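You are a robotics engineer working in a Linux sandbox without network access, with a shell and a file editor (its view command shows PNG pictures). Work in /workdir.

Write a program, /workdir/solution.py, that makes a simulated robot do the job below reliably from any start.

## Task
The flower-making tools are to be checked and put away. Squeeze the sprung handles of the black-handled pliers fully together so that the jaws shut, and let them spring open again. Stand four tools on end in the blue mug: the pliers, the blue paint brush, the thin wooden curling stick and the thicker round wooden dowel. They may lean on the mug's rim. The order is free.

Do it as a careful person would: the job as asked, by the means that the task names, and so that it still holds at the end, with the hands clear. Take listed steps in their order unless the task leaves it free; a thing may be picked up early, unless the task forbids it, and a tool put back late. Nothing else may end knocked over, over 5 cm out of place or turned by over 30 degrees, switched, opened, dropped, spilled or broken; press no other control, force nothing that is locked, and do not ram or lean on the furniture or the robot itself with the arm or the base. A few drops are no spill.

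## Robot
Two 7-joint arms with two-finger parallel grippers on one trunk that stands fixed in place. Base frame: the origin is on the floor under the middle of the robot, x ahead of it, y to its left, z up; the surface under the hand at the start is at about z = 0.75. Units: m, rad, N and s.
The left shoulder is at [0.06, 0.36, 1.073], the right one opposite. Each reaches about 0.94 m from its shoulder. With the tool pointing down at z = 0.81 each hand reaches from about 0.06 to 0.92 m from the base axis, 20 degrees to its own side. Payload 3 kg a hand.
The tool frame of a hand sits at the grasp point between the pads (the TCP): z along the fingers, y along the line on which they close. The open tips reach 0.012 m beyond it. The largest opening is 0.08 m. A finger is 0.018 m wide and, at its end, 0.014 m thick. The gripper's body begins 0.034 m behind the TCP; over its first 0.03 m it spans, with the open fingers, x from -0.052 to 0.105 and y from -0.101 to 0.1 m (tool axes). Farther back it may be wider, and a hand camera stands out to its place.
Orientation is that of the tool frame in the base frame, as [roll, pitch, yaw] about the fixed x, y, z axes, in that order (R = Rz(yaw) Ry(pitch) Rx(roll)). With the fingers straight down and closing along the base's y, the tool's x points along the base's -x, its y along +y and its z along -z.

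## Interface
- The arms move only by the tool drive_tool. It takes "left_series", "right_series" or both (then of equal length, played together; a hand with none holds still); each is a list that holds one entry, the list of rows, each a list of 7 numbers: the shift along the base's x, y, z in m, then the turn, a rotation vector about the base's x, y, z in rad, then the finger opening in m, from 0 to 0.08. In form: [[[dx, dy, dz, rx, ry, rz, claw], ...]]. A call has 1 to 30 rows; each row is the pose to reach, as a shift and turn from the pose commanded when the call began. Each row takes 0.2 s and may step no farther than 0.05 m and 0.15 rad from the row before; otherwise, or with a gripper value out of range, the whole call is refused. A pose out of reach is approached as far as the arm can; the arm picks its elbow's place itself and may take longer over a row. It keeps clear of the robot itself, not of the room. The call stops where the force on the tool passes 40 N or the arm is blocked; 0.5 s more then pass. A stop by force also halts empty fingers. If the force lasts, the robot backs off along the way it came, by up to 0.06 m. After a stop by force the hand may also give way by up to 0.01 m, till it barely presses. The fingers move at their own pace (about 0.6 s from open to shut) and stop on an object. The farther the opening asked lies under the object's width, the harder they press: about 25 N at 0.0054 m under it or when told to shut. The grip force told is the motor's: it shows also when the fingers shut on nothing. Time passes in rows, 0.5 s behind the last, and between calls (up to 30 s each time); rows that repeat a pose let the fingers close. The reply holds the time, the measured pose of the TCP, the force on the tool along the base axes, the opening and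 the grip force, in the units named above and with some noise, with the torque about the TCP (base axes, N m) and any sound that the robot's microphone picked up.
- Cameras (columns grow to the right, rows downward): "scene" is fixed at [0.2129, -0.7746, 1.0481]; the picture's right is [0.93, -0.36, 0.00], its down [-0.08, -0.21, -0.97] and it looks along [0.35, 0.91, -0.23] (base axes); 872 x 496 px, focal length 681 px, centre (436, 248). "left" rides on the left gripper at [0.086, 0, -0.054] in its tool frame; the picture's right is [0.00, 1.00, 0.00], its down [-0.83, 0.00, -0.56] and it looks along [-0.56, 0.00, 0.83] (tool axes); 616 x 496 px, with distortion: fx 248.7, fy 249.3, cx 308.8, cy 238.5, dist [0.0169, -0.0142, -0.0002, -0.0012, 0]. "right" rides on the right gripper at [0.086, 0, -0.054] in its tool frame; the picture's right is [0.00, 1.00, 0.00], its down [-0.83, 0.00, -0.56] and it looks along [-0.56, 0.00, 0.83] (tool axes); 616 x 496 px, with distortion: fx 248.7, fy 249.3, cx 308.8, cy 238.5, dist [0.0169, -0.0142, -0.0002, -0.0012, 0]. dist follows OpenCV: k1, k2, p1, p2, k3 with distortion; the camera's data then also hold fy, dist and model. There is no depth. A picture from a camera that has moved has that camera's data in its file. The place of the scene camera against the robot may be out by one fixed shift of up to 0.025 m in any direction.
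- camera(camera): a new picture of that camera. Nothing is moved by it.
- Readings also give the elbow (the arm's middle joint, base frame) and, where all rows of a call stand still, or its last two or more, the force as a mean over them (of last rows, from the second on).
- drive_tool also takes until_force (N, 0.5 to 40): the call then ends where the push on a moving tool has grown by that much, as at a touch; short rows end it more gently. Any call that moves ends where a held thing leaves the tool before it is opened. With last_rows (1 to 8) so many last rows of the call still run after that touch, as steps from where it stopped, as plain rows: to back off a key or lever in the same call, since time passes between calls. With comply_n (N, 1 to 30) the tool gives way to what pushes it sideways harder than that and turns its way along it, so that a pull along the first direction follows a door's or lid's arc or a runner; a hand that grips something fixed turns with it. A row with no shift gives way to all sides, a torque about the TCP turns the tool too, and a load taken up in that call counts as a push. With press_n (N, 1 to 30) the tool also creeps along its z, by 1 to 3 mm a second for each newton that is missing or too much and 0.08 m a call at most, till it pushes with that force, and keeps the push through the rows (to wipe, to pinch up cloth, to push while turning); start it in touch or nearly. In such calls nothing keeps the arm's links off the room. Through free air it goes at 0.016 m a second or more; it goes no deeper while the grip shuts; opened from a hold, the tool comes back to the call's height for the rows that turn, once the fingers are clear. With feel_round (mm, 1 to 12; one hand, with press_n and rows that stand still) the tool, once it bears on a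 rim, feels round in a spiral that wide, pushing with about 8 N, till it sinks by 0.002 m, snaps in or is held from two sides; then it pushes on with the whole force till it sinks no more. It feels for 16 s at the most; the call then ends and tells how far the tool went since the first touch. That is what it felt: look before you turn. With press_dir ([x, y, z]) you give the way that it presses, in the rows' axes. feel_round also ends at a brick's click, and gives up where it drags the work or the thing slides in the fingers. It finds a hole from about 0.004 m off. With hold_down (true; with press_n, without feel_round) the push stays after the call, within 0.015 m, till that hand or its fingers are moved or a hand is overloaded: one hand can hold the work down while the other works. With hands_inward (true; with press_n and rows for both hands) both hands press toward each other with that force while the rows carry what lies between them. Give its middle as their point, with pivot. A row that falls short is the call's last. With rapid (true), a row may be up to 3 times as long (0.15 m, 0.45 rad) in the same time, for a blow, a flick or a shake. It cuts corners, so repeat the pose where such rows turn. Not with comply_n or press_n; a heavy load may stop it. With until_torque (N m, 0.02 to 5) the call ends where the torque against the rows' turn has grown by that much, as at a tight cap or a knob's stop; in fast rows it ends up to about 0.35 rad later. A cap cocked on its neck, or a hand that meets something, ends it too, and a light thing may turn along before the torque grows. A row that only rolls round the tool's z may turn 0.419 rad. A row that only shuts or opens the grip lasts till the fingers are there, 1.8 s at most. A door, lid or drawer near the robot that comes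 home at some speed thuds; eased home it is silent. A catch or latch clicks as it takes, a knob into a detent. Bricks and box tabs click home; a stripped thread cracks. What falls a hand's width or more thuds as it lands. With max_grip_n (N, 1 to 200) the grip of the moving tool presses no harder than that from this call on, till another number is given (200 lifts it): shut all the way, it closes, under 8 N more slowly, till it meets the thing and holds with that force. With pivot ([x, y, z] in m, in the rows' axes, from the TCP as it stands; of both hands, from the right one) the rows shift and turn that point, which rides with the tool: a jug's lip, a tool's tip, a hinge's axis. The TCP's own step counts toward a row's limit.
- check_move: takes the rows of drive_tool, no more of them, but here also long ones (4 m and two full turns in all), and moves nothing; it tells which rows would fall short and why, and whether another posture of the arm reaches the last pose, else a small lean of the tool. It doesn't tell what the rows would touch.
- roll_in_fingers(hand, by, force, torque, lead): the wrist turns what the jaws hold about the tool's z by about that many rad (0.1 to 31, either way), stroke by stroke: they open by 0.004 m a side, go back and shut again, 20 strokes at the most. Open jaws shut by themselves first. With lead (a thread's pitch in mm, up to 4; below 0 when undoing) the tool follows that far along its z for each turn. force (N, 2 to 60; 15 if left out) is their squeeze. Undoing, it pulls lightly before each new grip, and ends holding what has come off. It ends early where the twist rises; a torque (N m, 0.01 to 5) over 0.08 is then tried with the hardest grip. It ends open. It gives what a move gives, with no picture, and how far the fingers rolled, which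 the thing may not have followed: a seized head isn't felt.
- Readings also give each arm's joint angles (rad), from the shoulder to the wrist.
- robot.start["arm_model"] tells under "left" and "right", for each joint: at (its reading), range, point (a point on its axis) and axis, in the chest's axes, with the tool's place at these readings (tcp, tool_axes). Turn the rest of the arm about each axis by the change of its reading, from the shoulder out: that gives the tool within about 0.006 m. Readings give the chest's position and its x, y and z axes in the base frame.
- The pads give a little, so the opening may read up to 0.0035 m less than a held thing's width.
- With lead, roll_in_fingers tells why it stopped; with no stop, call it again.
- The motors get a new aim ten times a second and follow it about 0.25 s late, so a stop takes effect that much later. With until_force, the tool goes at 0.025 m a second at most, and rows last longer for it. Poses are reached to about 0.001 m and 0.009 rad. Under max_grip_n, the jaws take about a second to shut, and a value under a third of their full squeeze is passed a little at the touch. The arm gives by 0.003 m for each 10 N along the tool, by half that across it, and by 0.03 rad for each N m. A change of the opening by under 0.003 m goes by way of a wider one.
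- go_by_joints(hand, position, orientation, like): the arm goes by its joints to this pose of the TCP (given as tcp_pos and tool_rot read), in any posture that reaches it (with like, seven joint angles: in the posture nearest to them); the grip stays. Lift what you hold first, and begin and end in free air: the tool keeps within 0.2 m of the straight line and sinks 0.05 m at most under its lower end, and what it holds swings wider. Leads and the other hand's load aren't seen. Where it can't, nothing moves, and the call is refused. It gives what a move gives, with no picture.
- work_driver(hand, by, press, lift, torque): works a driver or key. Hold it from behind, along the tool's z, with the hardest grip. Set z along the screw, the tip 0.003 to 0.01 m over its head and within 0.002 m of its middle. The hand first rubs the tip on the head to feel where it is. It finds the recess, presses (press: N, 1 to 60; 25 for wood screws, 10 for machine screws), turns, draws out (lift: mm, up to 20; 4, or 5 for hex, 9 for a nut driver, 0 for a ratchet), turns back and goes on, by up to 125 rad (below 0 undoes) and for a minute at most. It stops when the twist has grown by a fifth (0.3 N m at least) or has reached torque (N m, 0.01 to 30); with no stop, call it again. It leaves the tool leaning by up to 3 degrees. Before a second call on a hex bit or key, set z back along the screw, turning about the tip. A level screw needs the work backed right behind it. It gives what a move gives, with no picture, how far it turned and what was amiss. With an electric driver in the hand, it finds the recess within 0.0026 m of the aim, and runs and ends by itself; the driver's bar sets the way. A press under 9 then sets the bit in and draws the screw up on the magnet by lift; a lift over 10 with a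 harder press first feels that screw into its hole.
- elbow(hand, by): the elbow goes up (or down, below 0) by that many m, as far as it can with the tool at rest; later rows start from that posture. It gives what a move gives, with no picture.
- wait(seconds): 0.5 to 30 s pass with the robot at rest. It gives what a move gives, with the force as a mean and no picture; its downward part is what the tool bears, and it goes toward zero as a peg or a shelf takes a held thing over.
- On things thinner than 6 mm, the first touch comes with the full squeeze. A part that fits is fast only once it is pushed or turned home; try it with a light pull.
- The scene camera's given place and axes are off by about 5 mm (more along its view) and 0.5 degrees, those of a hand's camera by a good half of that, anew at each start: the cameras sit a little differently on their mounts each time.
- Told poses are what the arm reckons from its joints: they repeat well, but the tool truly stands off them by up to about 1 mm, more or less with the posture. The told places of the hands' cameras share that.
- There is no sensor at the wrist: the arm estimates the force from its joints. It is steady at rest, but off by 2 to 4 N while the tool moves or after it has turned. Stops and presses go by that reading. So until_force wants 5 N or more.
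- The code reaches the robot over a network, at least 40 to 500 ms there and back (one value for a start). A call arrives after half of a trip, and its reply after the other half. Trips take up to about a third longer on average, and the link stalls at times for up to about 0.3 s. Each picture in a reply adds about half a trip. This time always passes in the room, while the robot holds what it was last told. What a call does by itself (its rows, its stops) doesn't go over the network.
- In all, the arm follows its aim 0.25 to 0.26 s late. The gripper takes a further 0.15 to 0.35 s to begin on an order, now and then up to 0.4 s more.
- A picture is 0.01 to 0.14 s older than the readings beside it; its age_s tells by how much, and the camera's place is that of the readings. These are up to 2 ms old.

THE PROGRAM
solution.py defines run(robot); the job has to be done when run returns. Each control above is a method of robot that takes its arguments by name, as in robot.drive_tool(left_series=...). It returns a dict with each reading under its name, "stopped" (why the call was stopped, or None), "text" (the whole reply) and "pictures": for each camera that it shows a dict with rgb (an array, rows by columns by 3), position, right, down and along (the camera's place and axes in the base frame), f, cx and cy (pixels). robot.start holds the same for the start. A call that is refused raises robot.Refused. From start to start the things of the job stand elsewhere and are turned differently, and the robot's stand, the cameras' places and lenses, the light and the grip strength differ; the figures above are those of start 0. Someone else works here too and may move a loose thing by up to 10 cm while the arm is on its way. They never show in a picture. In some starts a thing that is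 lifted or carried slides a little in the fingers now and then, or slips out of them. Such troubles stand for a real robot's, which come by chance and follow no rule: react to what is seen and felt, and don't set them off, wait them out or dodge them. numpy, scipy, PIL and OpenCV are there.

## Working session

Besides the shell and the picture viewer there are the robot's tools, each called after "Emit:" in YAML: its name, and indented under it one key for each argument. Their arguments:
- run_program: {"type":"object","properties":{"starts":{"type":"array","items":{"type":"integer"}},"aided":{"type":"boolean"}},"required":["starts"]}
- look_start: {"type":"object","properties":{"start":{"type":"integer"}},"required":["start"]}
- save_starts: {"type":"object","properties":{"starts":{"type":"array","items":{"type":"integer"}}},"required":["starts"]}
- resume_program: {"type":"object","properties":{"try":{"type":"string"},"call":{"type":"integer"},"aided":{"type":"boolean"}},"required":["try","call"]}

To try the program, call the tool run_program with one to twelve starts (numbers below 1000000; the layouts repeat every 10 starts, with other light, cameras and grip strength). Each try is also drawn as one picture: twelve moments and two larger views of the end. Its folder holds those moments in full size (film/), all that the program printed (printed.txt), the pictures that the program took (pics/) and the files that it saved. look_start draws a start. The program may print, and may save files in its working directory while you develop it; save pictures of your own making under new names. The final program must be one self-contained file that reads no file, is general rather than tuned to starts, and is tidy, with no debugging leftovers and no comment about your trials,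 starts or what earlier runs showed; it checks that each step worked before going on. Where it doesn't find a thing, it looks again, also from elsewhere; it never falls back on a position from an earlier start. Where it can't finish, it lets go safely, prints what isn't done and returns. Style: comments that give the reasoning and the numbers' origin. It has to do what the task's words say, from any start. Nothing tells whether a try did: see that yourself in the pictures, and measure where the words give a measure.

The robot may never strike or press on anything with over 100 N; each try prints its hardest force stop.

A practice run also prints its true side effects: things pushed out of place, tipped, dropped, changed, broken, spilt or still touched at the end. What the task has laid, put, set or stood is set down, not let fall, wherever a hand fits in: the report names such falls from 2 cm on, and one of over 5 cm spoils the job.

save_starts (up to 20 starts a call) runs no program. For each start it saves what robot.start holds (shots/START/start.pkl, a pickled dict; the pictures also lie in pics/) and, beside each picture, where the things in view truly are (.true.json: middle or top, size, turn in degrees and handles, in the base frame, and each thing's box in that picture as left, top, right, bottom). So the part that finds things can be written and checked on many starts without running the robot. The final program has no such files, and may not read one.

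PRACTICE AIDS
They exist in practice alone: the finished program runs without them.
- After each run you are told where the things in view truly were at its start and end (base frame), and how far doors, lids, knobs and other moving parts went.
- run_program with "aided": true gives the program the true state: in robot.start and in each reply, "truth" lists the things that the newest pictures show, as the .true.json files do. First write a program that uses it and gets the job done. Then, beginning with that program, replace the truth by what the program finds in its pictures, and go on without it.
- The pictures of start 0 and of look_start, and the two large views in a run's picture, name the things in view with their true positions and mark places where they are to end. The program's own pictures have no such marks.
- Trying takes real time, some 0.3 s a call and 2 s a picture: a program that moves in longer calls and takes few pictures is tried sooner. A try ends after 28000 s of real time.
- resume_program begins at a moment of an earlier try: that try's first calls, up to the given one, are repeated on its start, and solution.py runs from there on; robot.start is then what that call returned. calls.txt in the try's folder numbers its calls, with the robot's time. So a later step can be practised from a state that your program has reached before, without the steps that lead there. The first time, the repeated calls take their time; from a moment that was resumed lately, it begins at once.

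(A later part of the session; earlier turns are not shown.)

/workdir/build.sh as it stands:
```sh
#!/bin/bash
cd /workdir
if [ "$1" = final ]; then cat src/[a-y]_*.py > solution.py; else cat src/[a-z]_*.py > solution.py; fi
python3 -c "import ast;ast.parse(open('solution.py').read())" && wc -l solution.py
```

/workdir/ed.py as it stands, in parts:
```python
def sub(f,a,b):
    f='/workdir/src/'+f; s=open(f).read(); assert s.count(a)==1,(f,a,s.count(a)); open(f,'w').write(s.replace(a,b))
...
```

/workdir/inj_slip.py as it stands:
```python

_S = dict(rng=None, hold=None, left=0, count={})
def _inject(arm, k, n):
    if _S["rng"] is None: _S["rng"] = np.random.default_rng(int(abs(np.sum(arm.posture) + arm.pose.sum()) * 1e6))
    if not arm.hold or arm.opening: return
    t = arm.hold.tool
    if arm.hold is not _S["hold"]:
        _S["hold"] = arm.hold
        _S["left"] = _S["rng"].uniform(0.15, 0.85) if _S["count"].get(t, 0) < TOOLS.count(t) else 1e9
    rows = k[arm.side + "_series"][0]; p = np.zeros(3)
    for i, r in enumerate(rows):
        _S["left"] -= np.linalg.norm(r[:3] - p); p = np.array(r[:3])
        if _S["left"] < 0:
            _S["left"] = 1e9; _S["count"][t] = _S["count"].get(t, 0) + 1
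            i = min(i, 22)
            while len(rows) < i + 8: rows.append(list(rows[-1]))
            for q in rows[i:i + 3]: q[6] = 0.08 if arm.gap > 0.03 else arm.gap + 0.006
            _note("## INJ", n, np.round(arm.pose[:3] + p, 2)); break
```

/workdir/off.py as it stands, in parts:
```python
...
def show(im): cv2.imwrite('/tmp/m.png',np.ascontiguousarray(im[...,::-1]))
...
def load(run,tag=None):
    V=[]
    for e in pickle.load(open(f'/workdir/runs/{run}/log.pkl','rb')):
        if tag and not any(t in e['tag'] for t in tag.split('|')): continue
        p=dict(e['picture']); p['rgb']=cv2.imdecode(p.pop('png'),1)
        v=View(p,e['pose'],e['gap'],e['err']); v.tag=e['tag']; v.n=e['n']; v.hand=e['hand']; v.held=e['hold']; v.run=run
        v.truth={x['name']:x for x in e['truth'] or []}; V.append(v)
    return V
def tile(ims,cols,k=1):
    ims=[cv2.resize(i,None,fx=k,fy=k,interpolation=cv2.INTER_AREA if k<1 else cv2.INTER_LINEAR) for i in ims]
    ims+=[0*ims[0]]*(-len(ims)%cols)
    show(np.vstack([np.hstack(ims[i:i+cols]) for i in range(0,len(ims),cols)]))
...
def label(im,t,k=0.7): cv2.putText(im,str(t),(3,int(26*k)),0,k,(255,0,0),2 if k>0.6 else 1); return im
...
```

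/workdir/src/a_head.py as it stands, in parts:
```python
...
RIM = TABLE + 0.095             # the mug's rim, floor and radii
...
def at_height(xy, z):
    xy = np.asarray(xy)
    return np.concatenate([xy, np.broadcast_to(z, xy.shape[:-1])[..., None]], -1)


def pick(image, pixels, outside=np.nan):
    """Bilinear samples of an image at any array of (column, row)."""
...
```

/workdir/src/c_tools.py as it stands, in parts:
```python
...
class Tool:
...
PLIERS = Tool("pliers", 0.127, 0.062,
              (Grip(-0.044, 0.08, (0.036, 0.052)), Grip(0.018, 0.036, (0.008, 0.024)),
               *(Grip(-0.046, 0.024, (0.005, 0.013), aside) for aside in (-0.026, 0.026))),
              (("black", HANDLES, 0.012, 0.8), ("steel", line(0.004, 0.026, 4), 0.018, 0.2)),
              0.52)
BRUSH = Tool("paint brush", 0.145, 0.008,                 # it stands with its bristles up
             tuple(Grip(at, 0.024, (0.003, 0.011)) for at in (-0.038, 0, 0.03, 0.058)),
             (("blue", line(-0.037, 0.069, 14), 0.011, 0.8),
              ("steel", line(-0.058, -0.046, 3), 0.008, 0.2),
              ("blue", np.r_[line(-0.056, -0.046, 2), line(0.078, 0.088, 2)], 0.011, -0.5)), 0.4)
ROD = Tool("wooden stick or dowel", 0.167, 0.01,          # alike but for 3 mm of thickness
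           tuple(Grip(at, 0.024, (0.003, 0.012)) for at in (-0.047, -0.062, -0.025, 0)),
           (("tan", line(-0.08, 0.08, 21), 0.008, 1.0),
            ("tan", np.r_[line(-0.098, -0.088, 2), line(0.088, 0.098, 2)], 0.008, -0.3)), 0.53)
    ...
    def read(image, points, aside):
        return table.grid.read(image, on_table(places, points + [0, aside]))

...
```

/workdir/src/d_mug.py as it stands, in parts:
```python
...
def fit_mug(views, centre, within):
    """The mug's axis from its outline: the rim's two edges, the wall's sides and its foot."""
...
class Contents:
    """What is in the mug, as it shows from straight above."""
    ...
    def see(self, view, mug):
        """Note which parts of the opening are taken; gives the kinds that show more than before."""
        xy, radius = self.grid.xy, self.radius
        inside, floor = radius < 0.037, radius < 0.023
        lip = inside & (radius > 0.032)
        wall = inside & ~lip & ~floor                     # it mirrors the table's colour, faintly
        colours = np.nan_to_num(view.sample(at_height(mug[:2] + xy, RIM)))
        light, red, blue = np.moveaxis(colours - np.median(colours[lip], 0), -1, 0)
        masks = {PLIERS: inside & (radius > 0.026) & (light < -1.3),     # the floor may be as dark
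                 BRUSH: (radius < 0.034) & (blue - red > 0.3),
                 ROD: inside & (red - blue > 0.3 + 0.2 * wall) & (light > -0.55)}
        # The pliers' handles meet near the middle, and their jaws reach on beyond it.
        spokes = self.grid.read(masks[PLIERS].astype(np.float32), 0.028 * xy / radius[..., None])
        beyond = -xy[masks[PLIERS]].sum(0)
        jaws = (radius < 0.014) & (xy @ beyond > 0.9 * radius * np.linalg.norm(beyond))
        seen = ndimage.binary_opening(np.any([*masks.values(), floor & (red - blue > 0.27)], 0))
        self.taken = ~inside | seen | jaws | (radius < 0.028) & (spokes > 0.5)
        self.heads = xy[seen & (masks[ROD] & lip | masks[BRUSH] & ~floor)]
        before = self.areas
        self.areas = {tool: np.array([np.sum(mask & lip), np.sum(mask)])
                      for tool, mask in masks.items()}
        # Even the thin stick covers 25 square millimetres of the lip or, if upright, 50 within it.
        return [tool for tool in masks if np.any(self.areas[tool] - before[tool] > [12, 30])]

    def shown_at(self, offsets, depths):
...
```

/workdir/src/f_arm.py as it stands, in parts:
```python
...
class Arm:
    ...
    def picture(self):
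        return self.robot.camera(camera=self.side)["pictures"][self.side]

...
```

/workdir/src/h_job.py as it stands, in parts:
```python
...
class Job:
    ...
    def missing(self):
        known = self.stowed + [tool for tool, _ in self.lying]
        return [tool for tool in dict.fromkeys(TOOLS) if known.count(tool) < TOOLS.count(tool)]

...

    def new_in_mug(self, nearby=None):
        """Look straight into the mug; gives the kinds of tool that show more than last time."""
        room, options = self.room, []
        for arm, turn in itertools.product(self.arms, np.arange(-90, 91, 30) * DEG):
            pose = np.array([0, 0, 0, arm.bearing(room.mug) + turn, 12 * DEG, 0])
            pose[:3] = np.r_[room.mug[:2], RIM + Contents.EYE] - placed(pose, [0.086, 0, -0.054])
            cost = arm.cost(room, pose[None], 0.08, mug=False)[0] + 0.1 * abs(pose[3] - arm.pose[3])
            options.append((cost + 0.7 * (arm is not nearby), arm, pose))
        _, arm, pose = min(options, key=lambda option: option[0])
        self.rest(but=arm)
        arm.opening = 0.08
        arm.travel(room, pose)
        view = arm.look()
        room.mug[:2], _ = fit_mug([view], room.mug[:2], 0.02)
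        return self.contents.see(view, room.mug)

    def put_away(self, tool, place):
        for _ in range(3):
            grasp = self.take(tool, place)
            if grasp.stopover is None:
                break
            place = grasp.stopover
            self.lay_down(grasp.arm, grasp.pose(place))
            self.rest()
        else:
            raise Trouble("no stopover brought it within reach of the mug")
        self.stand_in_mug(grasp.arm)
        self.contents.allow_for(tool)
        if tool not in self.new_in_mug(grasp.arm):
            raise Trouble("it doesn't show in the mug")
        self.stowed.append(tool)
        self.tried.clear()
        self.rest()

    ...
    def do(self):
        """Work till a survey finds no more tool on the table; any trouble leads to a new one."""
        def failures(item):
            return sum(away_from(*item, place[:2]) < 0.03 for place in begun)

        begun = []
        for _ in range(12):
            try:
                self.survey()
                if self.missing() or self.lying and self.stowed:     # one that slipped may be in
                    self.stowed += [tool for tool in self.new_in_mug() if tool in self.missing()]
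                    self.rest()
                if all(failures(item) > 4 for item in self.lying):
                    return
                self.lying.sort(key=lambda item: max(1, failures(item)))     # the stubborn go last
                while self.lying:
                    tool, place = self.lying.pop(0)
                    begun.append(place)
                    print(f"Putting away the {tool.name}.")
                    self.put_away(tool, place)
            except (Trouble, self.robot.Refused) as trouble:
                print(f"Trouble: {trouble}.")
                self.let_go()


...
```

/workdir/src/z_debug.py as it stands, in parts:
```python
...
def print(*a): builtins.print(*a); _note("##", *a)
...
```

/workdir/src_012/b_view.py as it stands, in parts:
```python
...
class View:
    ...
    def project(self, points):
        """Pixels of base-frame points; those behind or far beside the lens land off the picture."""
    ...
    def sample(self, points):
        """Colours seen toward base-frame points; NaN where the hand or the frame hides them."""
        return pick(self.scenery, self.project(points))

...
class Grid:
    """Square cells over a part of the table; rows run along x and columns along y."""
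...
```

```bash
cd /workdir && cat > /tmp/a.py <<'EOF'
exec(open('/workdir/off.py').read())
V=[v for v in load('017_start2','new_in_mug')]
ims=[]
for v in V:
    g=Grid([-0.07]*2,[0.07]*2,0.0004); 
    im=pick(v.picture['rgb'],v.project(at_height(g.xy+[0.688,-0.205],RIM)),0).copy(); ims.append(label(im,v.n))
v=[v for v in load('017_start1','hover_over') if v.n==35][0]
ims.append(cv2.resize(v.picture['rgb'],ims[0].shape[:2]))
tile(ims,4)
EOF
python3 /tmp/a.py
```

```text
(no output)
```

View /tmp/m.png

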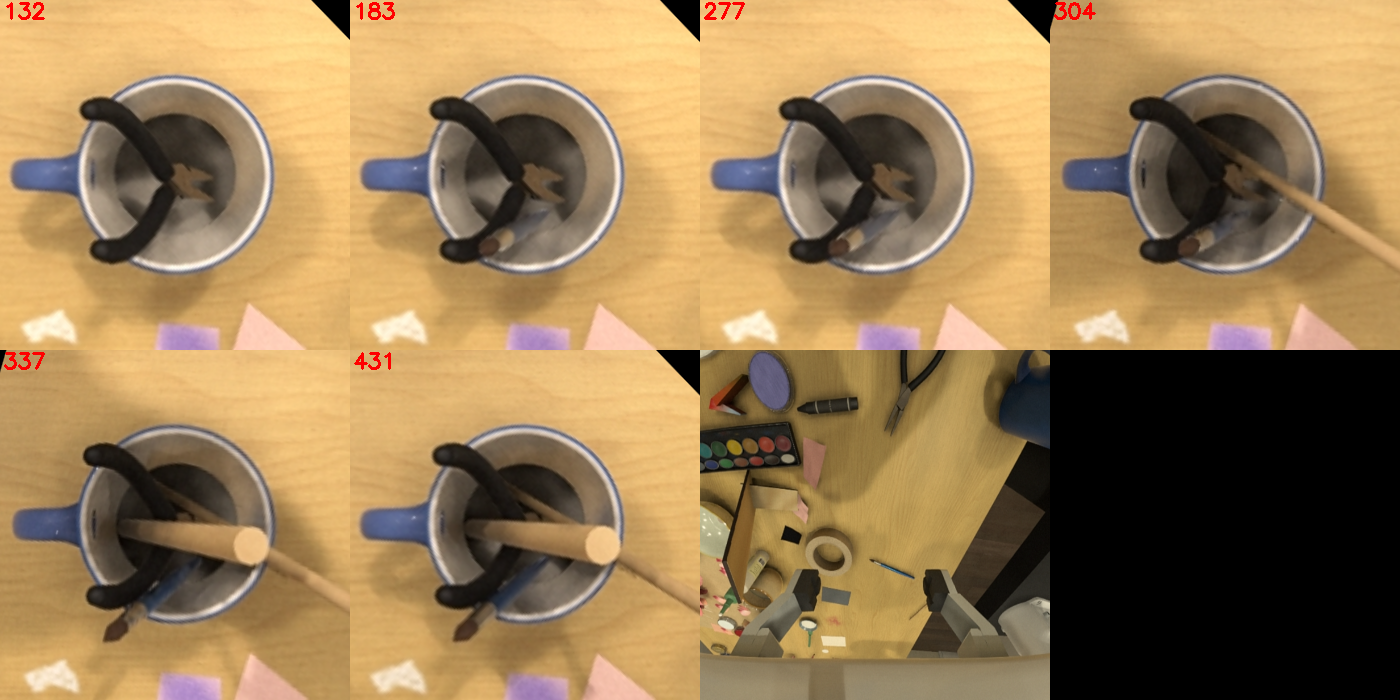

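```bash
cd /workdir && cat tops.py; cat > /tmp/a.py <<'EOF'
exec(open('/workdir/off.py').read())
import re
ims=[]
for d in sorted(glob.glob('/workdir/runs/01[267]*')):
    run=d.split('/')[-1]
    L=open(d+'/trace.txt').read().split('\n'); o=[]
    for v in load(run,'new_in_mug'):
        i=[k for k,l in enumerate(L) if l.startswith(f'{v.n} ')][0]
        mug=v.origin[:2].copy()
        mug,_=fit_mug([v],mug,0.02)
        c=Contents(); xy,radius=c.grid.xy,c.radius
        lip=(radius<0.037)&(radius>0.032)
        col=np.nan_to_num(v.sample(at_height(mug+xy,RIM)))
        light,red,blue=np.moveaxis(col-np.median(col[lip],0),-1,0)
        c.see(v,mug)
        m=(radius<0.037)&(red>0.2)&(red+blue>0.08)&(light<-0.6)&(light>-2)
        o.append(f"{c.areas[BRUSH][1]}/{ndimage.binary_opening(m).sum()}")
        if run=='017_start2' and v.n==183:
            k=np.unravel_index(np.argmax(cv2.blur(red+blue,(3,3))*(radius<0.037)),red.shape); print(xy[k],light[k],red[k],blue[k])
    print(run,' '.join(o))
EOF
python3 /tmp/a.py
```

```text
from off import *
ims=[]
for d in sorted(sum([glob.glob('runs/'+a) for a in sys.argv[1:]],[])):
    r=d[5:]; C=Contents(); out=[]
    for v in load(r,'new_in_mug'):
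        m,_=fit_mug([v],v.origin[:2],0.025); new=C.see(v,m); out.append(''.join('PBR'[TOOLS.index(t)] for t in new) or '-')
        im=pick(v.picture['rgb'],v.project(at_height(m+Grid([-0.0405]*2,[0.0414]*2,0.0005).xy,RIM)),0); im=np.ascontiguousarray((255*(im/255)**0.6).astype(np.uint8))
        cs,_=cv2.findContours(cv2.resize(C.taken.astype(np.uint8),None,fx=2,fy=2),cv2.RETR_LIST,1); cv2.drawContours(im,cs,-1,(255,0,0),1)
        for yaw,col in((np.pi/2,(0,255,0)),(-np.pi/2,(255,255,0))):
            s,room=C.free_spot(ROD,yaw); e=C.shown_at(s-0.088*np.tan(LEAN)*heading(yaw),0.088); px=((np.array([s,e])+0.0405)/0.0005)[:,::-1]
            cv2.polylines(im,[px.astype(np.int32)],0,col,2); dots(im,px[1],col,3)
        if len(out)<4: ims.append(im)
    print(r,out)
tile(ims,9)
012_start18 226/0 246/0 355/0
012_start20 0/0 225/0 141/0 163/0
012_start21 0/0 145/0 172/0 151/0 124/0
012_start22 0/0 35/5 108/0 182/0 161/0
012_start23 0/0 116/0 108/0 124/0 106/0
012_start24 0/0 296/0 309/0 304/0
012_start25 0/0 307/0 288/0 295/0
012_start26 0/0 229/0 4/0 0/0
012_start27 0/0 195/0 189/0 169/0
012_start29 0/0 304/0 184/0 164/0
016_start30 0/0 95/0 89/0 46/0
016_start31 0/0 356/0 321/0 191/0
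016_start32 0/0 33/0 82/0 139/0
016_start33 0/0 310/0 278/0 250/0
016_start34 0/0 115/0 114/0 74/0
016_start35 0/0 135/0 134/0 44/0
016_start36 0/0 53/0 53/0 46/5
016_start37 0/0 299/0 312/0 306/0
016_start38 0/0 287/0 195/0 254/0
016_start39 0/0 88/21 83/0 92/5
017_start0 0/0 81/0 95/0 112/0
017_start1 0/0 313/0 269/0 169/0
[ 0.032 -0.017] -0.8162874 0.18878552 -0.055583715
017_start2 0/0 0/0 0/5 2/0 129/0 125/0
017_start3 0/0 73/0 73/5 90/0
017_start4 0/0 238/0 217/0 220/0
017_start5 0/0 126/0 125/0 87/0
017_start6 0/0 346/0 290/0 185/0
017_start7 0/0 78/0 115/0 22/0
```

```bash
cd /workdir && cat > /tmp/a.py <<'EOF'
exec(open('/workdir/off.py').read())
D=[]
for d in sorted(glob.glob('/workdir/runs/01[267]*')):
    run=d.split('/')[-1]
    if run=='012_start18': continue
    for k,v in enumerate(load(run,'new_in_mug')[:2]):
        mug,_=fit_mug([v],v.origin[:2].copy(),0.02)
        c=Contents(); xy,radius=c.grid.xy,c.radius
        lip=(radius<0.037)&(radius>0.032)
        col=np.nan_to_num(v.sample(at_height(mug+xy,RIM)))
        c.see(v,mug)
        D.append((run,k,c.areas[BRUSH][1],np.moveaxis(col-np.median(col[lip],0),-1,0)))
pickle.dump(D,open('/tmp/D.pkl','wb'))
for a,b,l in [(0.12,-0.15,-0.5),(0.1,-0.12,-0.5),(0.14,-0.15,-0.6),(0.12,-0.12,-0.6)]:
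    f=lambda x:int(ndimage.binary_opening((radius<0.037)&(x[1]>a)&(x[2]>b)&(x[0]<l)&(x[0]>-1.5)).sum())
    print(a,b,l,'without',[f(x) for r,k,n,x in D if k==0],'\n   with',[(int(n),f(x)) for r,k,n,x in D if k==1 and n<120])
for s in (0.03,0.05):
    f=lambda x:int(ndimage.binary_opening((radius<0.037)&(x[1]>0.12)&(x[2]+x[1]>s)&(x[0]<-0.5)&(x[0]>-1.5)).sum())
    print(s,'without',[f(x) for r,k,n,x in D if k==0],'\n   with',[(int(n),f(x)) for r,k,n,x in D if k==1 and n<120])
EOF
python3 /tmp/a.py
```

```text
0.12 -0.15 -0.5 without [0, 0, 0, 0, 0, 0, 0, 0, 0, 0, 0, 0, 0, 0, 0, 0, 0, 0, 0, 0, 0, 0, 0, 0, 0, 0, 0] 
   with [(35, 26), (116, 0), (95, 0), (33, 0), (115, 0), (53, 0), (88, 48), (81, 0), (0, 40), (73, 29), (78, 0)]
0.1 -0.12 -0.5 without [0, 0, 0, 0, 0, 0, 0, 0, 0, 0, 0, 0, 0, 0, 5, 0, 0, 0, 0, 0, 0, 0, 0, 0, 0, 0, 0] 
   with [(35, 20), (116, 0), (95, 0), (33, 0), (115, 0), (53, 0), (88, 40), (81, 0), (0, 22), (73, 14), (78, 0)]
0.14 -0.15 -0.6 without [0, 0, 0, 0, 0, 0, 0, 0, 0, 0, 0, 0, 0, 0, 0, 0, 0, 0, 0, 0, 0, 0, 0, 0, 0, 0, 0] 
   with [(35, 21), (116, 0), (95, 0), (33, 0), (115, 0), (53, 0), (88, 44), (81, 0), (0, 30), (73, 27), (78, 0)]
0.12 -0.12 -0.6 without [0, 0, 0, 0, 0, 0, 0, 0, 0, 0, 0, 0, 0, 0, 0, 0, 0, 0, 0, 0, 0, 0, 0, 0, 0, 0, 0] 
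   with [(35, 14), (116, 0), (95, 0), (33, 0), (115, 0), (53, 0), (88, 34), (81, 0), (0, 19), (73, 10), (78, 0)]
0.03 without [0, 0, 0, 0, 0, 0, 0, 0, 0, 0, 0, 0, 0, 0, 0, 0, 0, 0, 0, 0, 0, 0, 0, 0, 0, 0, 0] 
   with [(35, 23), (116, 0), (95, 0), (33, 0), (115, 0), (53, 12), (88, 44), (81, 0), (0, 41), (73, 27), (78, 0)]
0.05 without [0, 0, 0, 0, 0, 0, 0, 0, 0, 0, 0, 0, 0, 0, 0, 0, 0, 0, 0, 0, 0, 0, 0, 0, 0, 0, 0] 
   with [(35, 23), (116, 0), (95, 0), (33, 0), (115, 0), (53, 8), (88, 42), (81, 0), (0, 40), (73, 27), (78, 0)]
```

```bash
cd /workdir && cat > /tmp/e.py <<'EOF'
import sys; sys.path.insert(0,'/workdir')
from ed import *
sub('src/d_mug.py','''        masks = {PLIERS: inside & (radius > 0.026) & (light < -1.3),     # the floor may be as dark
                 BRUSH: (radius < 0.034) & (blue - red > 0.3),
''','''        # An upright brush shows no blue, only its bristles, which are redder than wood.
        bristles = inside & (red > 0.12) & (red + blue > 0.03) & (np.abs(light + 1) < 0.5)
        masks = {PLIERS: inside & (radius > 0.026) & (light < -1.3),     # the floor may be as dark
                 BRUSH: (radius < 0.034) & (blue - red > 0.3) | bristles,
''')
sub('src/d_mug.py','''        return [tool for tool in masks if np.any(self.areas[tool] - before[tool] > [12, 30])]
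''','''        # Shiny steel may add some 25 of the wood's colour, but none of the others.
        return [tool for tool in masks
                if np.any(self.areas[tool] - before[tool] > [12, 30 if tool is ROD else 20])]
''')
sub('src/h_job.py','''    def new_in_mug(self, nearby=None):
        """Look straight into the mug; gives the kinds of tool that show more than last time."""
''','''    def new_in_mug(self, nearby=None):
        """Look straight into the mug; gives the tools, missing till now, that have come to show."""
''')
sub('src/h_job.py','''        return self.contents.see(view, room.mug)
''','''        new = [tool for tool in self.contents.see(view, room.mug) if tool in self.missing()]
        self.stowed += new
        return new
''')
sub('src/h_job.py','''        self.stowed.append(tool)
''','')
sub('src/h_job.py','''                    self.stowed += [tool for tool in self.new_in_mug() if tool in self.missing()]
''','''                    self.new_in_mug()
''')
EOF
cat ed.py; python3 /tmp/e.py; python3 tops.py '01[267]*'; python3 - <<'EOF'
import pickle,numpy as np
D=pickle.load(open('/tmp/D.pkl','rb'))
x=np.arange(-0.0405,0.041,0.001); radius=np.hypot(*np.meshgrid(x,x))
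print([int(((radius<0.037)&(x[1]>0.12)&(x[2]+x[1]>0.03)&(x[0]<-0.5)&(x[0]>-1.5)).sum()) for r,k,n,x in D if k==0])
EOF
```

```text
def sub(f,a,b):
    f='/workdir/src/'+f; s=open(f).read(); assert s.count(a)==1,(f,a,s.count(a)); open(f,'w').write(s.replace(a,b))
def between(f,a,b,new):
    f='/workdir/src/'+f; s=open(f).read(); i=s.index(a); j=s.index(b,i) if b else len(s); open(f,'w').write(s[:i]+new+s[j:])
012_start18 ['B', 'R', 'BR']
012_start20 ['P', 'PB', 'R', 'R']
012_start21 ['P', 'PB', 'R', 'R', 'PR']
012_start22 ['P', 'B', 'PBR', 'BR', 'R']
012_start23 ['P', 'PB', 'R', 'R', '-']
012_start24 ['P', 'B', 'PR', 'R']
012_start25 ['P', 'B', 'R', 'R']
012_start26 ['P', 'PB', 'R', 'R']
012_start27 ['P', 'PB', 'R', 'R']
012_start29 ['P', 'B', 'R', 'PR']
016_start30 ['P', 'B', 'R', 'R']
016_start31 ['P', 'PB', 'R', 'R']
016_start32 ['P', 'B', 'BR', 'PBR']
016_start33 ['P', 'PB', 'R', 'R']
016_start34 ['P', 'B', 'R', 'R']
016_start35 ['P', 'B', 'R', 'R']
016_start36 ['P', 'B', 'R', 'R']
016_start37 ['P', 'B', 'R', 'PR']
016_start38 ['P', 'B', 'R', 'BR']
016_start39 ['P', 'B', 'R', 'R']
017_start0 ['PR', 'B', 'R', 'PR']
017_start1 ['P', 'B', 'R', 'R']
017_start2 ['P', '-', '-', 'R', 'PBR', '-']
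017_start3 ['P', 'B', 'R', 'R']
017_start4 ['PR', 'B', 'R', 'R']
017_start5 ['P', 'B', 'R', 'R']
017_start6 ['P', 'B', 'R', 'R']
017_start7 ['P', 'B', 'BR', 'R']
[0, 0, 0, 1, 1, 0, 0, 3, 0, 0, 0, 0, 0, 2, 0, 0, 0, 0, 0, 1, 0, 0, 0, 0, 1, 0, 0]Traceback (most recent call last):
  File "/tmp/e.py", line 3, in <module>
    sub('src/d_mug.py','''        masks = {PLIERS: inside & (radius > 0.026) & (light < -1.3),     # the floor may be as dark
    ~~~^^^^^^^^^^^^^^^^^^^^^^^^^^^^^^^^^^^^^^^^^^^^^^^^^^^^^^^^^^^^^^^^^^^^^^^^^^^^^^^^^^^^^^^^^^^^^^^^^^^^^^^^^^^^^^^^^^^^^^
                     BRUSH: (radius < 0.034) & (blue - red > 0.3),
                     ^^^^^^^^^^^^^^^^^^^^^^^^^^^^^^^^^^^^^^^^^^^^^
    ...<3 lines>...
                     BRUSH: (radius < 0.034) & (blue - red > 0.3) | bristles,
                     ^^^^^^^^^^^^^^^^^^^^^^^^^^^^^^^^^^^^^^^^^^^^^^^^^^^^^^^^
    ''')
    ^^^^
  File "/workdir/ed.py", line 2, in sub
    f='/workdir/src/'+f; s=open(f).read(); assert s.count(a)==1,(f,a,s.count(a)); open(f,'w').write(s.replace(a,b))
                           ~~~~^^^
FileNotFoundError: [Errno 2] No such file or directory: '/workdir/src/src/d_mug.py'
```

```bash
cd /workdir && sed -i "s#sub('src/#sub('#" /tmp/e.py && python3 /tmp/e.py && python3 tops.py '017*' && ./build.sh && cat inj_slip.py >> solution.py
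```

```text
017_start0 ['PR', 'B', 'R', 'PR']
017_start1 ['P', 'B', 'R', 'R']
017_start2 ['P', 'B', '-', 'R', 'PBR', '-']
017_start3 ['P', 'B', 'R', 'PBR']
017_start4 ['PR', 'B', 'R', 'R']
017_start5 ['P', 'B', 'R', 'R']
017_start6 ['P', 'B', 'R', 'R']
017_start7 ['P', 'B', 'BR', 'R']
1339 solution.py
```

Emit:
run_program:
  starts: [1,2,3,5,6,7,8,9]
  aided: true

```text
start 1: the program ran to its end; ended at 917 s after 476 calls; force stops 0; side effects: curling stick was dropped, not set down; picture: runs/018_start1/film.png
truly, at the start (base frame, m): pliers handle middle [0.639, -0.131, 0.754], turned to -0.0 degrees (shut 0.0, open 14.0); black-handled pliers middle [0.619, -0.114, 0.755], turned 73.0 degrees; spare mug top [0.442, -0.127, 0.757], turned -36.0 degrees; blue paint brush middle [0.581, 0.213, 0.754], turned -17.0 degrees; wooden curling stick middle [0.441, 0.347, 0.754], turned 69.0 degrees; long wooden dowel middle [0.598, -0.527, 0.755], turned 27.0 degrees; masking tape middle [0.75, 0.18, 0.762], turned 180.0 degrees; blue mug middle [0.457, -0.138, 0.797], turned -36.0 degrees; plywood table sign middle [0.863, 0.068, 0.835], turned 83.0 degrees; glue nozzle cap middle [0.825, -0.267, 0.862], turned -105.0 degrees; pale pink crepe paper scrap middle [0.815, 0.088, 0.753], its own corners [[0.838, 0.096, 0.75], [0.807, 0.121, 0.753], [0.793, 0.079, 0.762], [0.822, 0.056, 0.75]], 100% lying open; glue nozzle cap middle [0.93, 0.222, 0.862], turned 172.0 degrees; black crepe paper piece middle [0.845, 0.156, 0.751], its own corners [[0.872, 0.168, 0.755], [0.832, 0.179, 0.751], [0.819, 0.147, 0.755], [0.856, 0.132, 0.751]], 100% lying open; pale pink crepe paper scrap middle [0.781, 0.004, 0.752], its own corners [[0.801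, 0.027, 0.752], [0.779, 0.048, 0.754], [0.755, -0.026, 0.75], [0.793, -0.033, 0.751]], 100% lying open; number 3 glue bottle middle [0.825, -0.267, 0.796], turned -105.0 degrees; grey backing card middle [0.74, 0.35, 0.75], turned 174.0 degrees
truly, at the end (base frame, m): pliers handle middle [0.428, -0.143, 0.829], turned to -0.0 degrees (shut 0.0, open 14.0); black-handled pliers middle [0.451, -0.138, 0.817], turned 111.0 degrees; spare mug top [0.442, -0.127, 0.757], turned -35.0 degrees; blue paint brush middle [0.468, -0.138, 0.828], turned 10.0 degrees; wooden curling stick middle [0.422, -0.111, 0.838], turned 77.0 degrees; long wooden dowel middle [0.434, -0.108, 0.83], turned 137.0 degrees; crimper crank middle [0.559, -0.765, 0.893], turned to 0.0 degrees (shut 0.0, open 360.0); blue bottle vase middle [0.73, -0.5, 0.823], turned 180.0 degrees; kraft card strip middle [0.69, -0.73, 0.75], turned -174.0 degrees; cream colour test card middle [0.75, 0.62, 0.75], turned -176.0 degrees
truly, parts that move: pliers handle turns from 0 (shut) to 14 (open) degrees: -0 at the start, -0 to 14 on the way, -0 at the end; crimper crank turns from 0 (shut) to 360 (open) degrees: 0 at the start, 0 to 0 on the way, 0 at the end; crimper rear roller turns from 0 (shut) to 360 (open) degrees: 0 at the start, 0 to 0 on the way, 0 at the end; die press lever turns from 0 (shut) to 52 (open) degrees: -0 at the start, -0 to -0 on the way, -0 at the end
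Putting away the pliers.
Trouble: it slipped out of the fingers.
Putting away the pliers.
Trouble: it slipped out of the fingers.
Putting away the pliers.
Putting away the paint brush.
Putting away the wooden stick or dowel.
Trouble: it slipped out of the fingers.
Putting away the wooden stick or dowel.
Trouble: it slipped out of the fingers.
Putting away the wooden stick or dowel.
Putting away the wooden stick or dowel.
Trouble: it doesn't show in the mug.
Not done: standing the wooden stick or dowel in the mug

start 2: the simulator could not run this start; take another

start 3: the program ran to its end; ended at 792 s after 410 calls; force stops 0; side effects: curling stick was dropped, not set down; picture: runs/018_start3/film.png
truly, at the start (base frame, m): pliers handle middle [0.412, -0.09, 0.754], turned to -0.0 degrees (shut 0.0, open 14.0); black-handled pliers middle [0.388, -0.079, 0.755], turned 88.0 degrees; spare mug top [0.63, -0.344, 0.757], turned -47.0 degrees; blue paint brush middle [0.419, 0.132, 0.754], turned 51.0 degrees; wooden curling stick middle [0.467, 0.305, 0.754], turned -7.0 degrees; long wooden dowel middle [0.494, -0.417, 0.755], turned 43.0 degrees; blue mug middle [0.642, -0.357, 0.797], turned -47.0 degrees; masking tape middle [0.7, 0.13, 0.762], turned 180.0 degrees; pale pink crepe paper scrap middle [0.731, -0.046, 0.752], its own corners [[0.751, -0.023, 0.752], [0.729, -0.002, 0.754], [0.705, -0.076, 0.75], [0.743, -0.083, 0.751]], 100% lying open; glue nozzle cap middle [0.775, -0.317, 0.862], turned -105.0 degrees; pale pink crepe paper scrap middle [0.765, 0.038, 0.753], its own corners [[0.788, 0.046, 0.75], [0.757, 0.071, 0.753], [0.743, 0.029, 0.762], [0.772, 0.006, 0.75]], 100% lying open; black wax crayon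 middle [0.699, -0.126, 0.757], turned 13.0 degrees; plywood table sign middle [0.813, 0.018, 0.835], turned 83.0 degrees; grey backing card middle [0.69, 0.3, 0.75], turned 174.0 degrees; number 3 glue bottle middle [0.775, -0.317, 0.796], turned -105.0 degrees; black crepe paper piece middle [0.795, 0.106, 0.751], its own corners [[0.822, 0.118, 0.755], [0.782, 0.129, 0.751], [0.769, 0.098, 0.755], [0.806, 0.082, 0.751]], 100% lying open
truly, at the end (base frame, m): pliers handle middle [0.618, -0.327, 0.829], turned to -0.0 degrees (shut 0.0, open 14.0); black-handled pliers middle [0.641, -0.334, 0.817], turned -114.0 degrees; spare mug top [0.63, -0.344, 0.757], turned -47.0 degrees; blue paint brush middle [0.606, -0.33, 0.829], turned 124.0 degrees; wooden curling stick middle [0.63, -0.336, 0.833], turned -55.0 degrees; long wooden dowel middle [0.643, -0.361, 0.831], turned 156.0 degrees; crimper crank middle [0.509, -0.815, 0.893], turned to 0.0 degrees (shut 0.0, open 360.0); crimper rear roller middle [0.523, -0.845, 0.885], turned to 0.0 degrees (shut 0.0, open 360.0); blue bottle vase middle [0.68, -0.55, 0.823], turned 180.0 degrees; cream colour test card middle [0.7, 0.57, 0.75], turned -176.0 degrees; kraft card strip middle [0.64, -0.78, 0.75], turned -174.0 degrees; blue mug middle [0.642, -0.357, 0.797], turned -47.0 degrees; white card flower centre middle [0.74, 0.66, 0.75], turned 180.0 degrees
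truly, parts that move: pliers handle turns from 0 (shut) to 14 (open) degrees: -0 at the start, -0 to 14 on the way, -0 at the end; crimper crank turns from 0 (shut) to 360 (open) degrees: 0 at the start, 0 to 0 on the way, 0 at the end; crimper rear roller turns from 0 (shut) to 360 (open) degrees: 0 at the start, 0 to 0 on the way, 0 at the end
Putting away the pliers.
Trouble: it slipped out of the fingers.
Putting away the pliers.
Putting away the paint brush.
Trouble: it slipped out of the fingers.
Putting away the paint brush.
Putting away the wooden stick or dowel.
Trouble: it slipped out of the fingers.
Putting away the wooden stick or dowel.
Trouble: it slipped out of the fingers.
Putting away the wooden stick or dowel.
Putting away the wooden stick or dowel.
All four tools stand in the mug.

start 5: the program did not end by itself; ended at 203 s after 154 calls; force stops 0; side effects: none; picture: runs/018_start5/film.png
truly, at the start (base frame, m): pliers handle middle [0.531, 0.041, 0.754], turned to -0.0 degrees (shut 0.0, open 14.0); black-handled pliers middle [0.558, 0.042, 0.755], turned -65.0 degrees; spare mug top [0.454, -0.218, 0.757], turned 104.0 degrees; blue paint brush middle [0.609, 0.203, 0.754], turned -64.0 degrees; wooden curling stick middle [0.584, 0.507, 0.754], turned 115.0 degrees; long wooden dowel middle [0.77, -0.354, 0.755], turned 161.0 degrees; blue mug middle [0.45, -0.201, 0.797], turned 104.0 degrees; glue nozzle cap middle [0.825, -0.217, 0.862], turned -105.0 degrees; masking tape middle [0.75, 0.23, 0.762], turned 180.0 degrees; number 3 glue bottle middle [0.825, -0.217, 0.796], turned -105.0 degrees; black wax crayon middle [0.749, -0.026, 0.757], turned 13.0 degrees; blue bottle vase middle [0.73, -0.45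, 0.823], turned 180.0 degrees; lilac crepe paper swatch middle [0.804, -0.15, 0.75], its own corners [[0.837, -0.131, 0.75], [0.776, -0.131, 0.75], [0.773, -0.164, 0.75], [0.829, -0.173, 0.75]], 100% lying open; pale pink crepe paper scrap middle [0.795, -0.105, 0.751], its own corners [[0.823, -0.098, 0.75], [0.788, -0.081, 0.75], [0.762, -0.114, 0.75], [0.807, -0.129, 0.75]], 100% lying open; grey backing card middle [0.74, 0.4, 0.75], turned 174.0 degrees; plywood table sign middle [0.863, 0.118, 0.835], turned 83.0 degrees
truly, at the end (base frame, m): pliers handle middle [0.477, -0.222, 0.83], turned to -0.0 degrees (shut 0.0, open 14.0); black-handled pliers middle [0.457, -0.232, 0.816], turned 90.0 degrees; spare mug top [0.454, -0.218, 0.757], turned 104.0 degrees; blue paint brush middle [0.609, 0.203, 0.754], turned -64.0 degrees; wooden curling stick middle [0.584, 0.507, 0.754], turned 115.0 degrees; long wooden dowel middle [0.77, -0.354, 0.755], turned 161.0 degrees; crimper crank middle [0.559, -0.715, 0.893], turned to 0.0 degrees (shut 0.0, open 360.0); kraft card strip middle [0.69, -0.68, 0.75], turned -174.0 degrees; blue bottle vase middle [0.73, -0.45, 0.823], turned 180.0 degrees
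truly, parts that move: pliers handle turns from 0 (shut) to 14 (open) degrees: -0 at the start, -0 to 14 on the way, -0 at the end; crimper crank turns from 0 (shut) to 360 (open) degrees: 0 at the start, 0 to 0 on the way, 0 at the end; crimper rear roller turns from 0 (shut) to 360 (open) degrees: 0 at the start, 0 to 0 on the way, 0 at the end; die press lever turns from 0 (shut) to 52 (open) degrees: -0 at the start, -0 to -0 on the way, -0 at the end
Putting away the pliers.
Trouble: it slipped out of the fingers.

start 6: the program ran to its end; ended at 766 s after 387 calls; force stops 0; side effects: none; picture: runs/018_start6/film.png
truly, at the start (base frame, m): pliers handle middle [0.597, 0.229, 0.754], turned to -0.0 degrees (shut 0.0, open 14.0); black-handled pliers middle [0.602, 0.203, 0.755], turned -145.0 degrees; spare mug top [0.617, 0.076, 0.757], turned -94.0 degrees; blue paint brush middle [0.487, -0.019, 0.754], turned 42.0 degrees; wooden curling stick middle [0.415, 0.269, 0.754], turned -95.0 degrees; long wooden dowel middle [0.641, -0.359, 0.755], turned 105.0 degrees; blue mug middle [0.616, 0.058, 0.797], turned -94.0 degrees; black wax crayon middle [0.749, -0.025, 0.757], turned 13.0 degrees; glue nozzle cap middle [0.825, -0.216, 0.862], turned -105.0 degrees; grey backing card middle [0.74, 0.4, 0.75], turned 174.0 degrees; pale pink crepe paper scrap middle [0.795, -0.105, 0.751], its own corners [[0.823, -0.098, 0.75], [0.788, -0.08, 0.75], [0.762, -0.113, 0.75], [0.807, -0.129, 0.75]], 100% lying open; number 3 glue bottle middle [0.825, -0.216, 0.796], turned -105.0 degrees; lilac crepe paper swatch middle [0.804, -0.149, 0.75], its own corners [[0.838, -0.131, 0.75], [0.776, -0.13, 0.75], [0.773, -0.164, 0.75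], [0.829, -0.173, 0.75]], 100% lying open; purple pastel pan middle [0.83, -0.038, 0.756], turned -180.0 degrees; masking tape middle [0.75, 0.23, 0.762], turned -180.0 degrees; pale pink crepe paper scrap middle [0.781, 0.054, 0.752], its own corners [[0.801, 0.078, 0.752], [0.779, 0.098, 0.754], [0.755, 0.024, 0.75], [0.793, 0.018, 0.751]], 100% lying open
truly, at the end (base frame, m): pliers handle middle [0.633, 0.06, 0.83], turned to -0.0 degrees (shut 0.0, open 14.0); black-handled pliers middle [0.609, 0.058, 0.819], turned 84.0 degrees; spare mug top [0.617, 0.076, 0.757], turned -93.0 degrees; blue paint brush middle [0.628, 0.078, 0.817], turned 25.0 degrees; wooden curling stick middle [0.605, 0.065, 0.834], turned -76.0 degrees; long wooden dowel middle [0.631, 0.09, 0.83], turned -153.0 degrees; crimper crank middle [0.559, -0.715, 0.893], turned to 0.0 degrees (shut 0.0, open 360.0); kraft card strip middle [0.69, -0.68, 0.75], turned -174.0 degrees; blue bottle vase middle [0.73, -0.45, 0.823], turned -180.0 degrees
truly, parts that move: pliers handle turns from 0 (shut) to 14 (open) degrees: -0 at the start, -0 to 14 on the way, -0 at the end; crimper crank turns from 0 (shut) to 360 (open) degrees: 0 at the start, 0 to 0 on the way, 0 at the end; crimper rear roller turns from 0 (shut) to 360 (open) degrees: 0 at the start, 0 to 0 on the way, 0 at the end; die press lever turns from 0 (shut) to 52 (open) degrees: -0 at the start, -0 to -0 on the way, -0 at the end
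Putting away the pliers.
Trouble: it slipped out of the fingers.
Putting away the paint brush.
Putting away the wooden stick or dowel.
Trouble: it slipped out of the fingers.
Putting away the wooden stick or dowel.
Trouble: it slipped out of the fingers.
Putting away the wooden stick or dowel.
Putting away the wooden stick or dowel.
All four tools stand in the mug.

start 7: the simulator could not run this start; take another

start 8: the program ran to its end; ended at 720 s after 362 calls; force stops 0; side effects: none; picture: runs/018_start8/film.png
truly, at the start (base frame, m): pliers handle middle [0.566, -0.185, 0.754], turned to -0.0 degrees (shut 0.0, open 14.0); black-handled pliers middle [0.539, -0.185, 0.755], turned 113.0 degrees; spare mug top [0.696, -0.036, 0.757], turned 27.0 degrees; blue paint brush middle [0.639, 0.131, 0.754], turned -95.0 degrees; wooden curling stick middle [0.539, 0.242, 0.754], turned 131.0 degrees; long wooden dowel middle [0.706, -0.303, 0.755], turned -163.0 degrees; glue nozzle cap middle [0.875, -0.316, 0.862], turned -105.0 degrees; blue mug middle [0.712, -0.028, 0.797], turned 27.0 degrees; masking tape middle [0.8, 0.13, 0.762], turned -180.0 degrees; number 3 glue bottle middle [0.875, -0.316, 0.796], turned -105.0 degrees; grey backing card middle [0.79, 0.3, 0.75], turned 174.0 degrees; black wax crayon middle [0.799, -0.125, 0.757], turned 13.0 degrees; lilac crepe paper swatch middle [0.854, -0.249, 0.75], its own corners [[0.888, -0.231, 0.75], [0.826, -0.23, 0.75], [0.823, -0.264, 0.75], [0.879, -0.273, 0.75]], 100% lying open; pale pink crepe paper scrap middle [0.845, -0.205, 0.751], its own corners [[0.873, -0.198, 0.75], [0.838, -0.18, 0.75], [0.812, -0.213, 0.75], [0.857, -0.229, 0.75]], 100%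 lying open; blue bottle vase middle [0.78, -0.55, 0.823], turned -180.0 degrees; purple pastel pan middle [0.88, -0.138, 0.756], turned -180.0 degrees
truly, at the end (base frame, m): pliers handle middle [0.685, -0.023, 0.826], turned to -0.0 degrees (shut 0.0, open 14.0); black-handled pliers middle [0.707, -0.033, 0.815], turned -109.0 degrees; spare mug top [0.696, -0.036, 0.757], turned 27.0 degrees; blue paint brush middle [0.707, -0.05, 0.819], turned 0.0 degrees; wooden curling stick middle [0.702, -0.032, 0.836], turned 124.0 degrees; long wooden dowel middle [0.709, -0.023, 0.841], turned 133.0 degrees; crimper crank middle [0.609, -0.815, 0.893], turned to 0.0 degrees (shut 0.0, open 360.0); blue bottle vase middle [0.78, -0.55, 0.823], turned -180.0 degrees
truly, parts that move: pliers handle turns from 0 (shut) to 14 (open) degrees: -0 at the start, -0 to 14 on the way, -0 at the end; crimper crank turns from 0 (shut) to 360 (open) degrees: 0 at the start, 0 to 0 on the way, 0 at the end; crimper rear roller turns from 0 (shut) to 360 (open) degrees: 0 at the start, 0 to 0 on the way, 0 at the end; die press lever turns from 0 (shut) to 52 (open) degrees: -0 at the start, -0 to -0 on the way, -0 at the end
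Putting away the pliers.
Putting away the paint brush.
Trouble: it slipped out of the fingers.
Putting away the wooden stick or dowel.
Putting away the wooden stick or dowel.
Trouble: it slipped out of the fingers.
Putting away the wooden stick or dowel.
All four tools stand in the mug.

start 9: the program ran to its end; ended at 784 s after 376 calls; force stops 0; side effects: none; picture: runs/018_start9/film.png
truly, at the start (base frame, m): pliers handle middle [0.52, -0.126, 0.754], turned to -0.0 degrees (shut 0.0, open 14.0); black-handled pliers middle [0.523, -0.152, 0.755], turned -149.0 degrees; spare mug top [0.676, 0.002, 0.757], turned 107.0 degrees; blue paint brush middle [0.477, 0.17, 0.754], turned -115.0 degrees; wooden curling stick middle [0.647, 0.495, 0.754], turned -22.0 degrees; long wooden dowel middle [0.864, -0.4, 0.755], turned 101.0 degrees; grey backing card middle [0.79, 0.35, 0.75], turned 174.0 degrees; masking tape middle [0.8, 0.18, 0.762], turned 180.0 degrees; blue mug middle [0.671, 0.019, 0.797], turned 107.0 degrees; glue nozzle cap middle [0.875, -0.267, 0.862], turned -105.0 degrees; number 3 glue bottle middle [0.875, -0.267, 0.796], turned -105.0 degrees; black wax crayon middle [0.799, -0.076, 0.757], turned 13.0 degrees; black crepe paper piece middle [0.895, 0.156, 0.751], its own corners [[0.922, 0.168, 0.755], [0.882, 0.179, 0.751], [0.869, 0.147, 0.755], [0.906, 0.132, 0.751]], 100% lying open; glue nozzle cap middle [0.98, 0.222, 0.862], turned 172.0 degrees; pale pink crepe paper scrap middle [0.865, 0.088, 0.753], its own corners [[0.888, 0.096, 0.75], [0.857, 0.121, 0.753], [0.843, 0.079, 0.762], [0.872, 0.056, 0.75]], 100% lying open; plywood table sign middle [0.913, 0.068, 0.835], turned 83.0 degrees
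truly, at the end (base frame, m): pliers handle middle [0.691, 0.013, 0.828], turned to -0.0 degrees (shut 0.0, open 14.0); black-handled pliers middle [0.668, 0.011, 0.816], turned -81.0 degrees; spare mug top [0.676, 0.002, 0.757], turned 107.0 degrees; blue paint brush middle [0.684, -0.009, 0.818], turned -21.0 degrees; wooden curling stick middle [0.679, 0.01, 0.838], turned -89.0 degrees; long wooden dowel middle [0.698, -0.006, 0.84], turned -92.0 degrees; crimper crank middle [0.609, -0.765, 0.893], turned to 0.0 degrees (shut 0.0, open 360.0); blue bottle vase middle [0.78, -0.5, 0.823], turned 180.0 degrees
truly, parts that move: pliers handle turns from 0 (shut) to 14 (open) degrees: -0 at the start, -0 to 14 on the way, -0 at the end; crimper crank turns from 0 (shut) to 360 (open) degrees: 0 at the start, 0 to 0 on the way, 0 at the end; crimper rear roller turns from 0 (shut) to 360 (open) degrees: 0 at the start, 0 to 0 on the way, 0 at the end
Putting away the pliers.
Trouble: it slipped out of the fingers.
Putting away the pliers.
Putting away the paint brush.
Putting away the wooden stick or dowel.
Trouble: it slipped out of the fingers.
Putting away the wooden stick or dowel.
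Trouble: it slipped out of the fingers.
Putting away the wooden stick or dowel.
Putting away the wooden stick or dowel.
All four tools stand in the mug.
```

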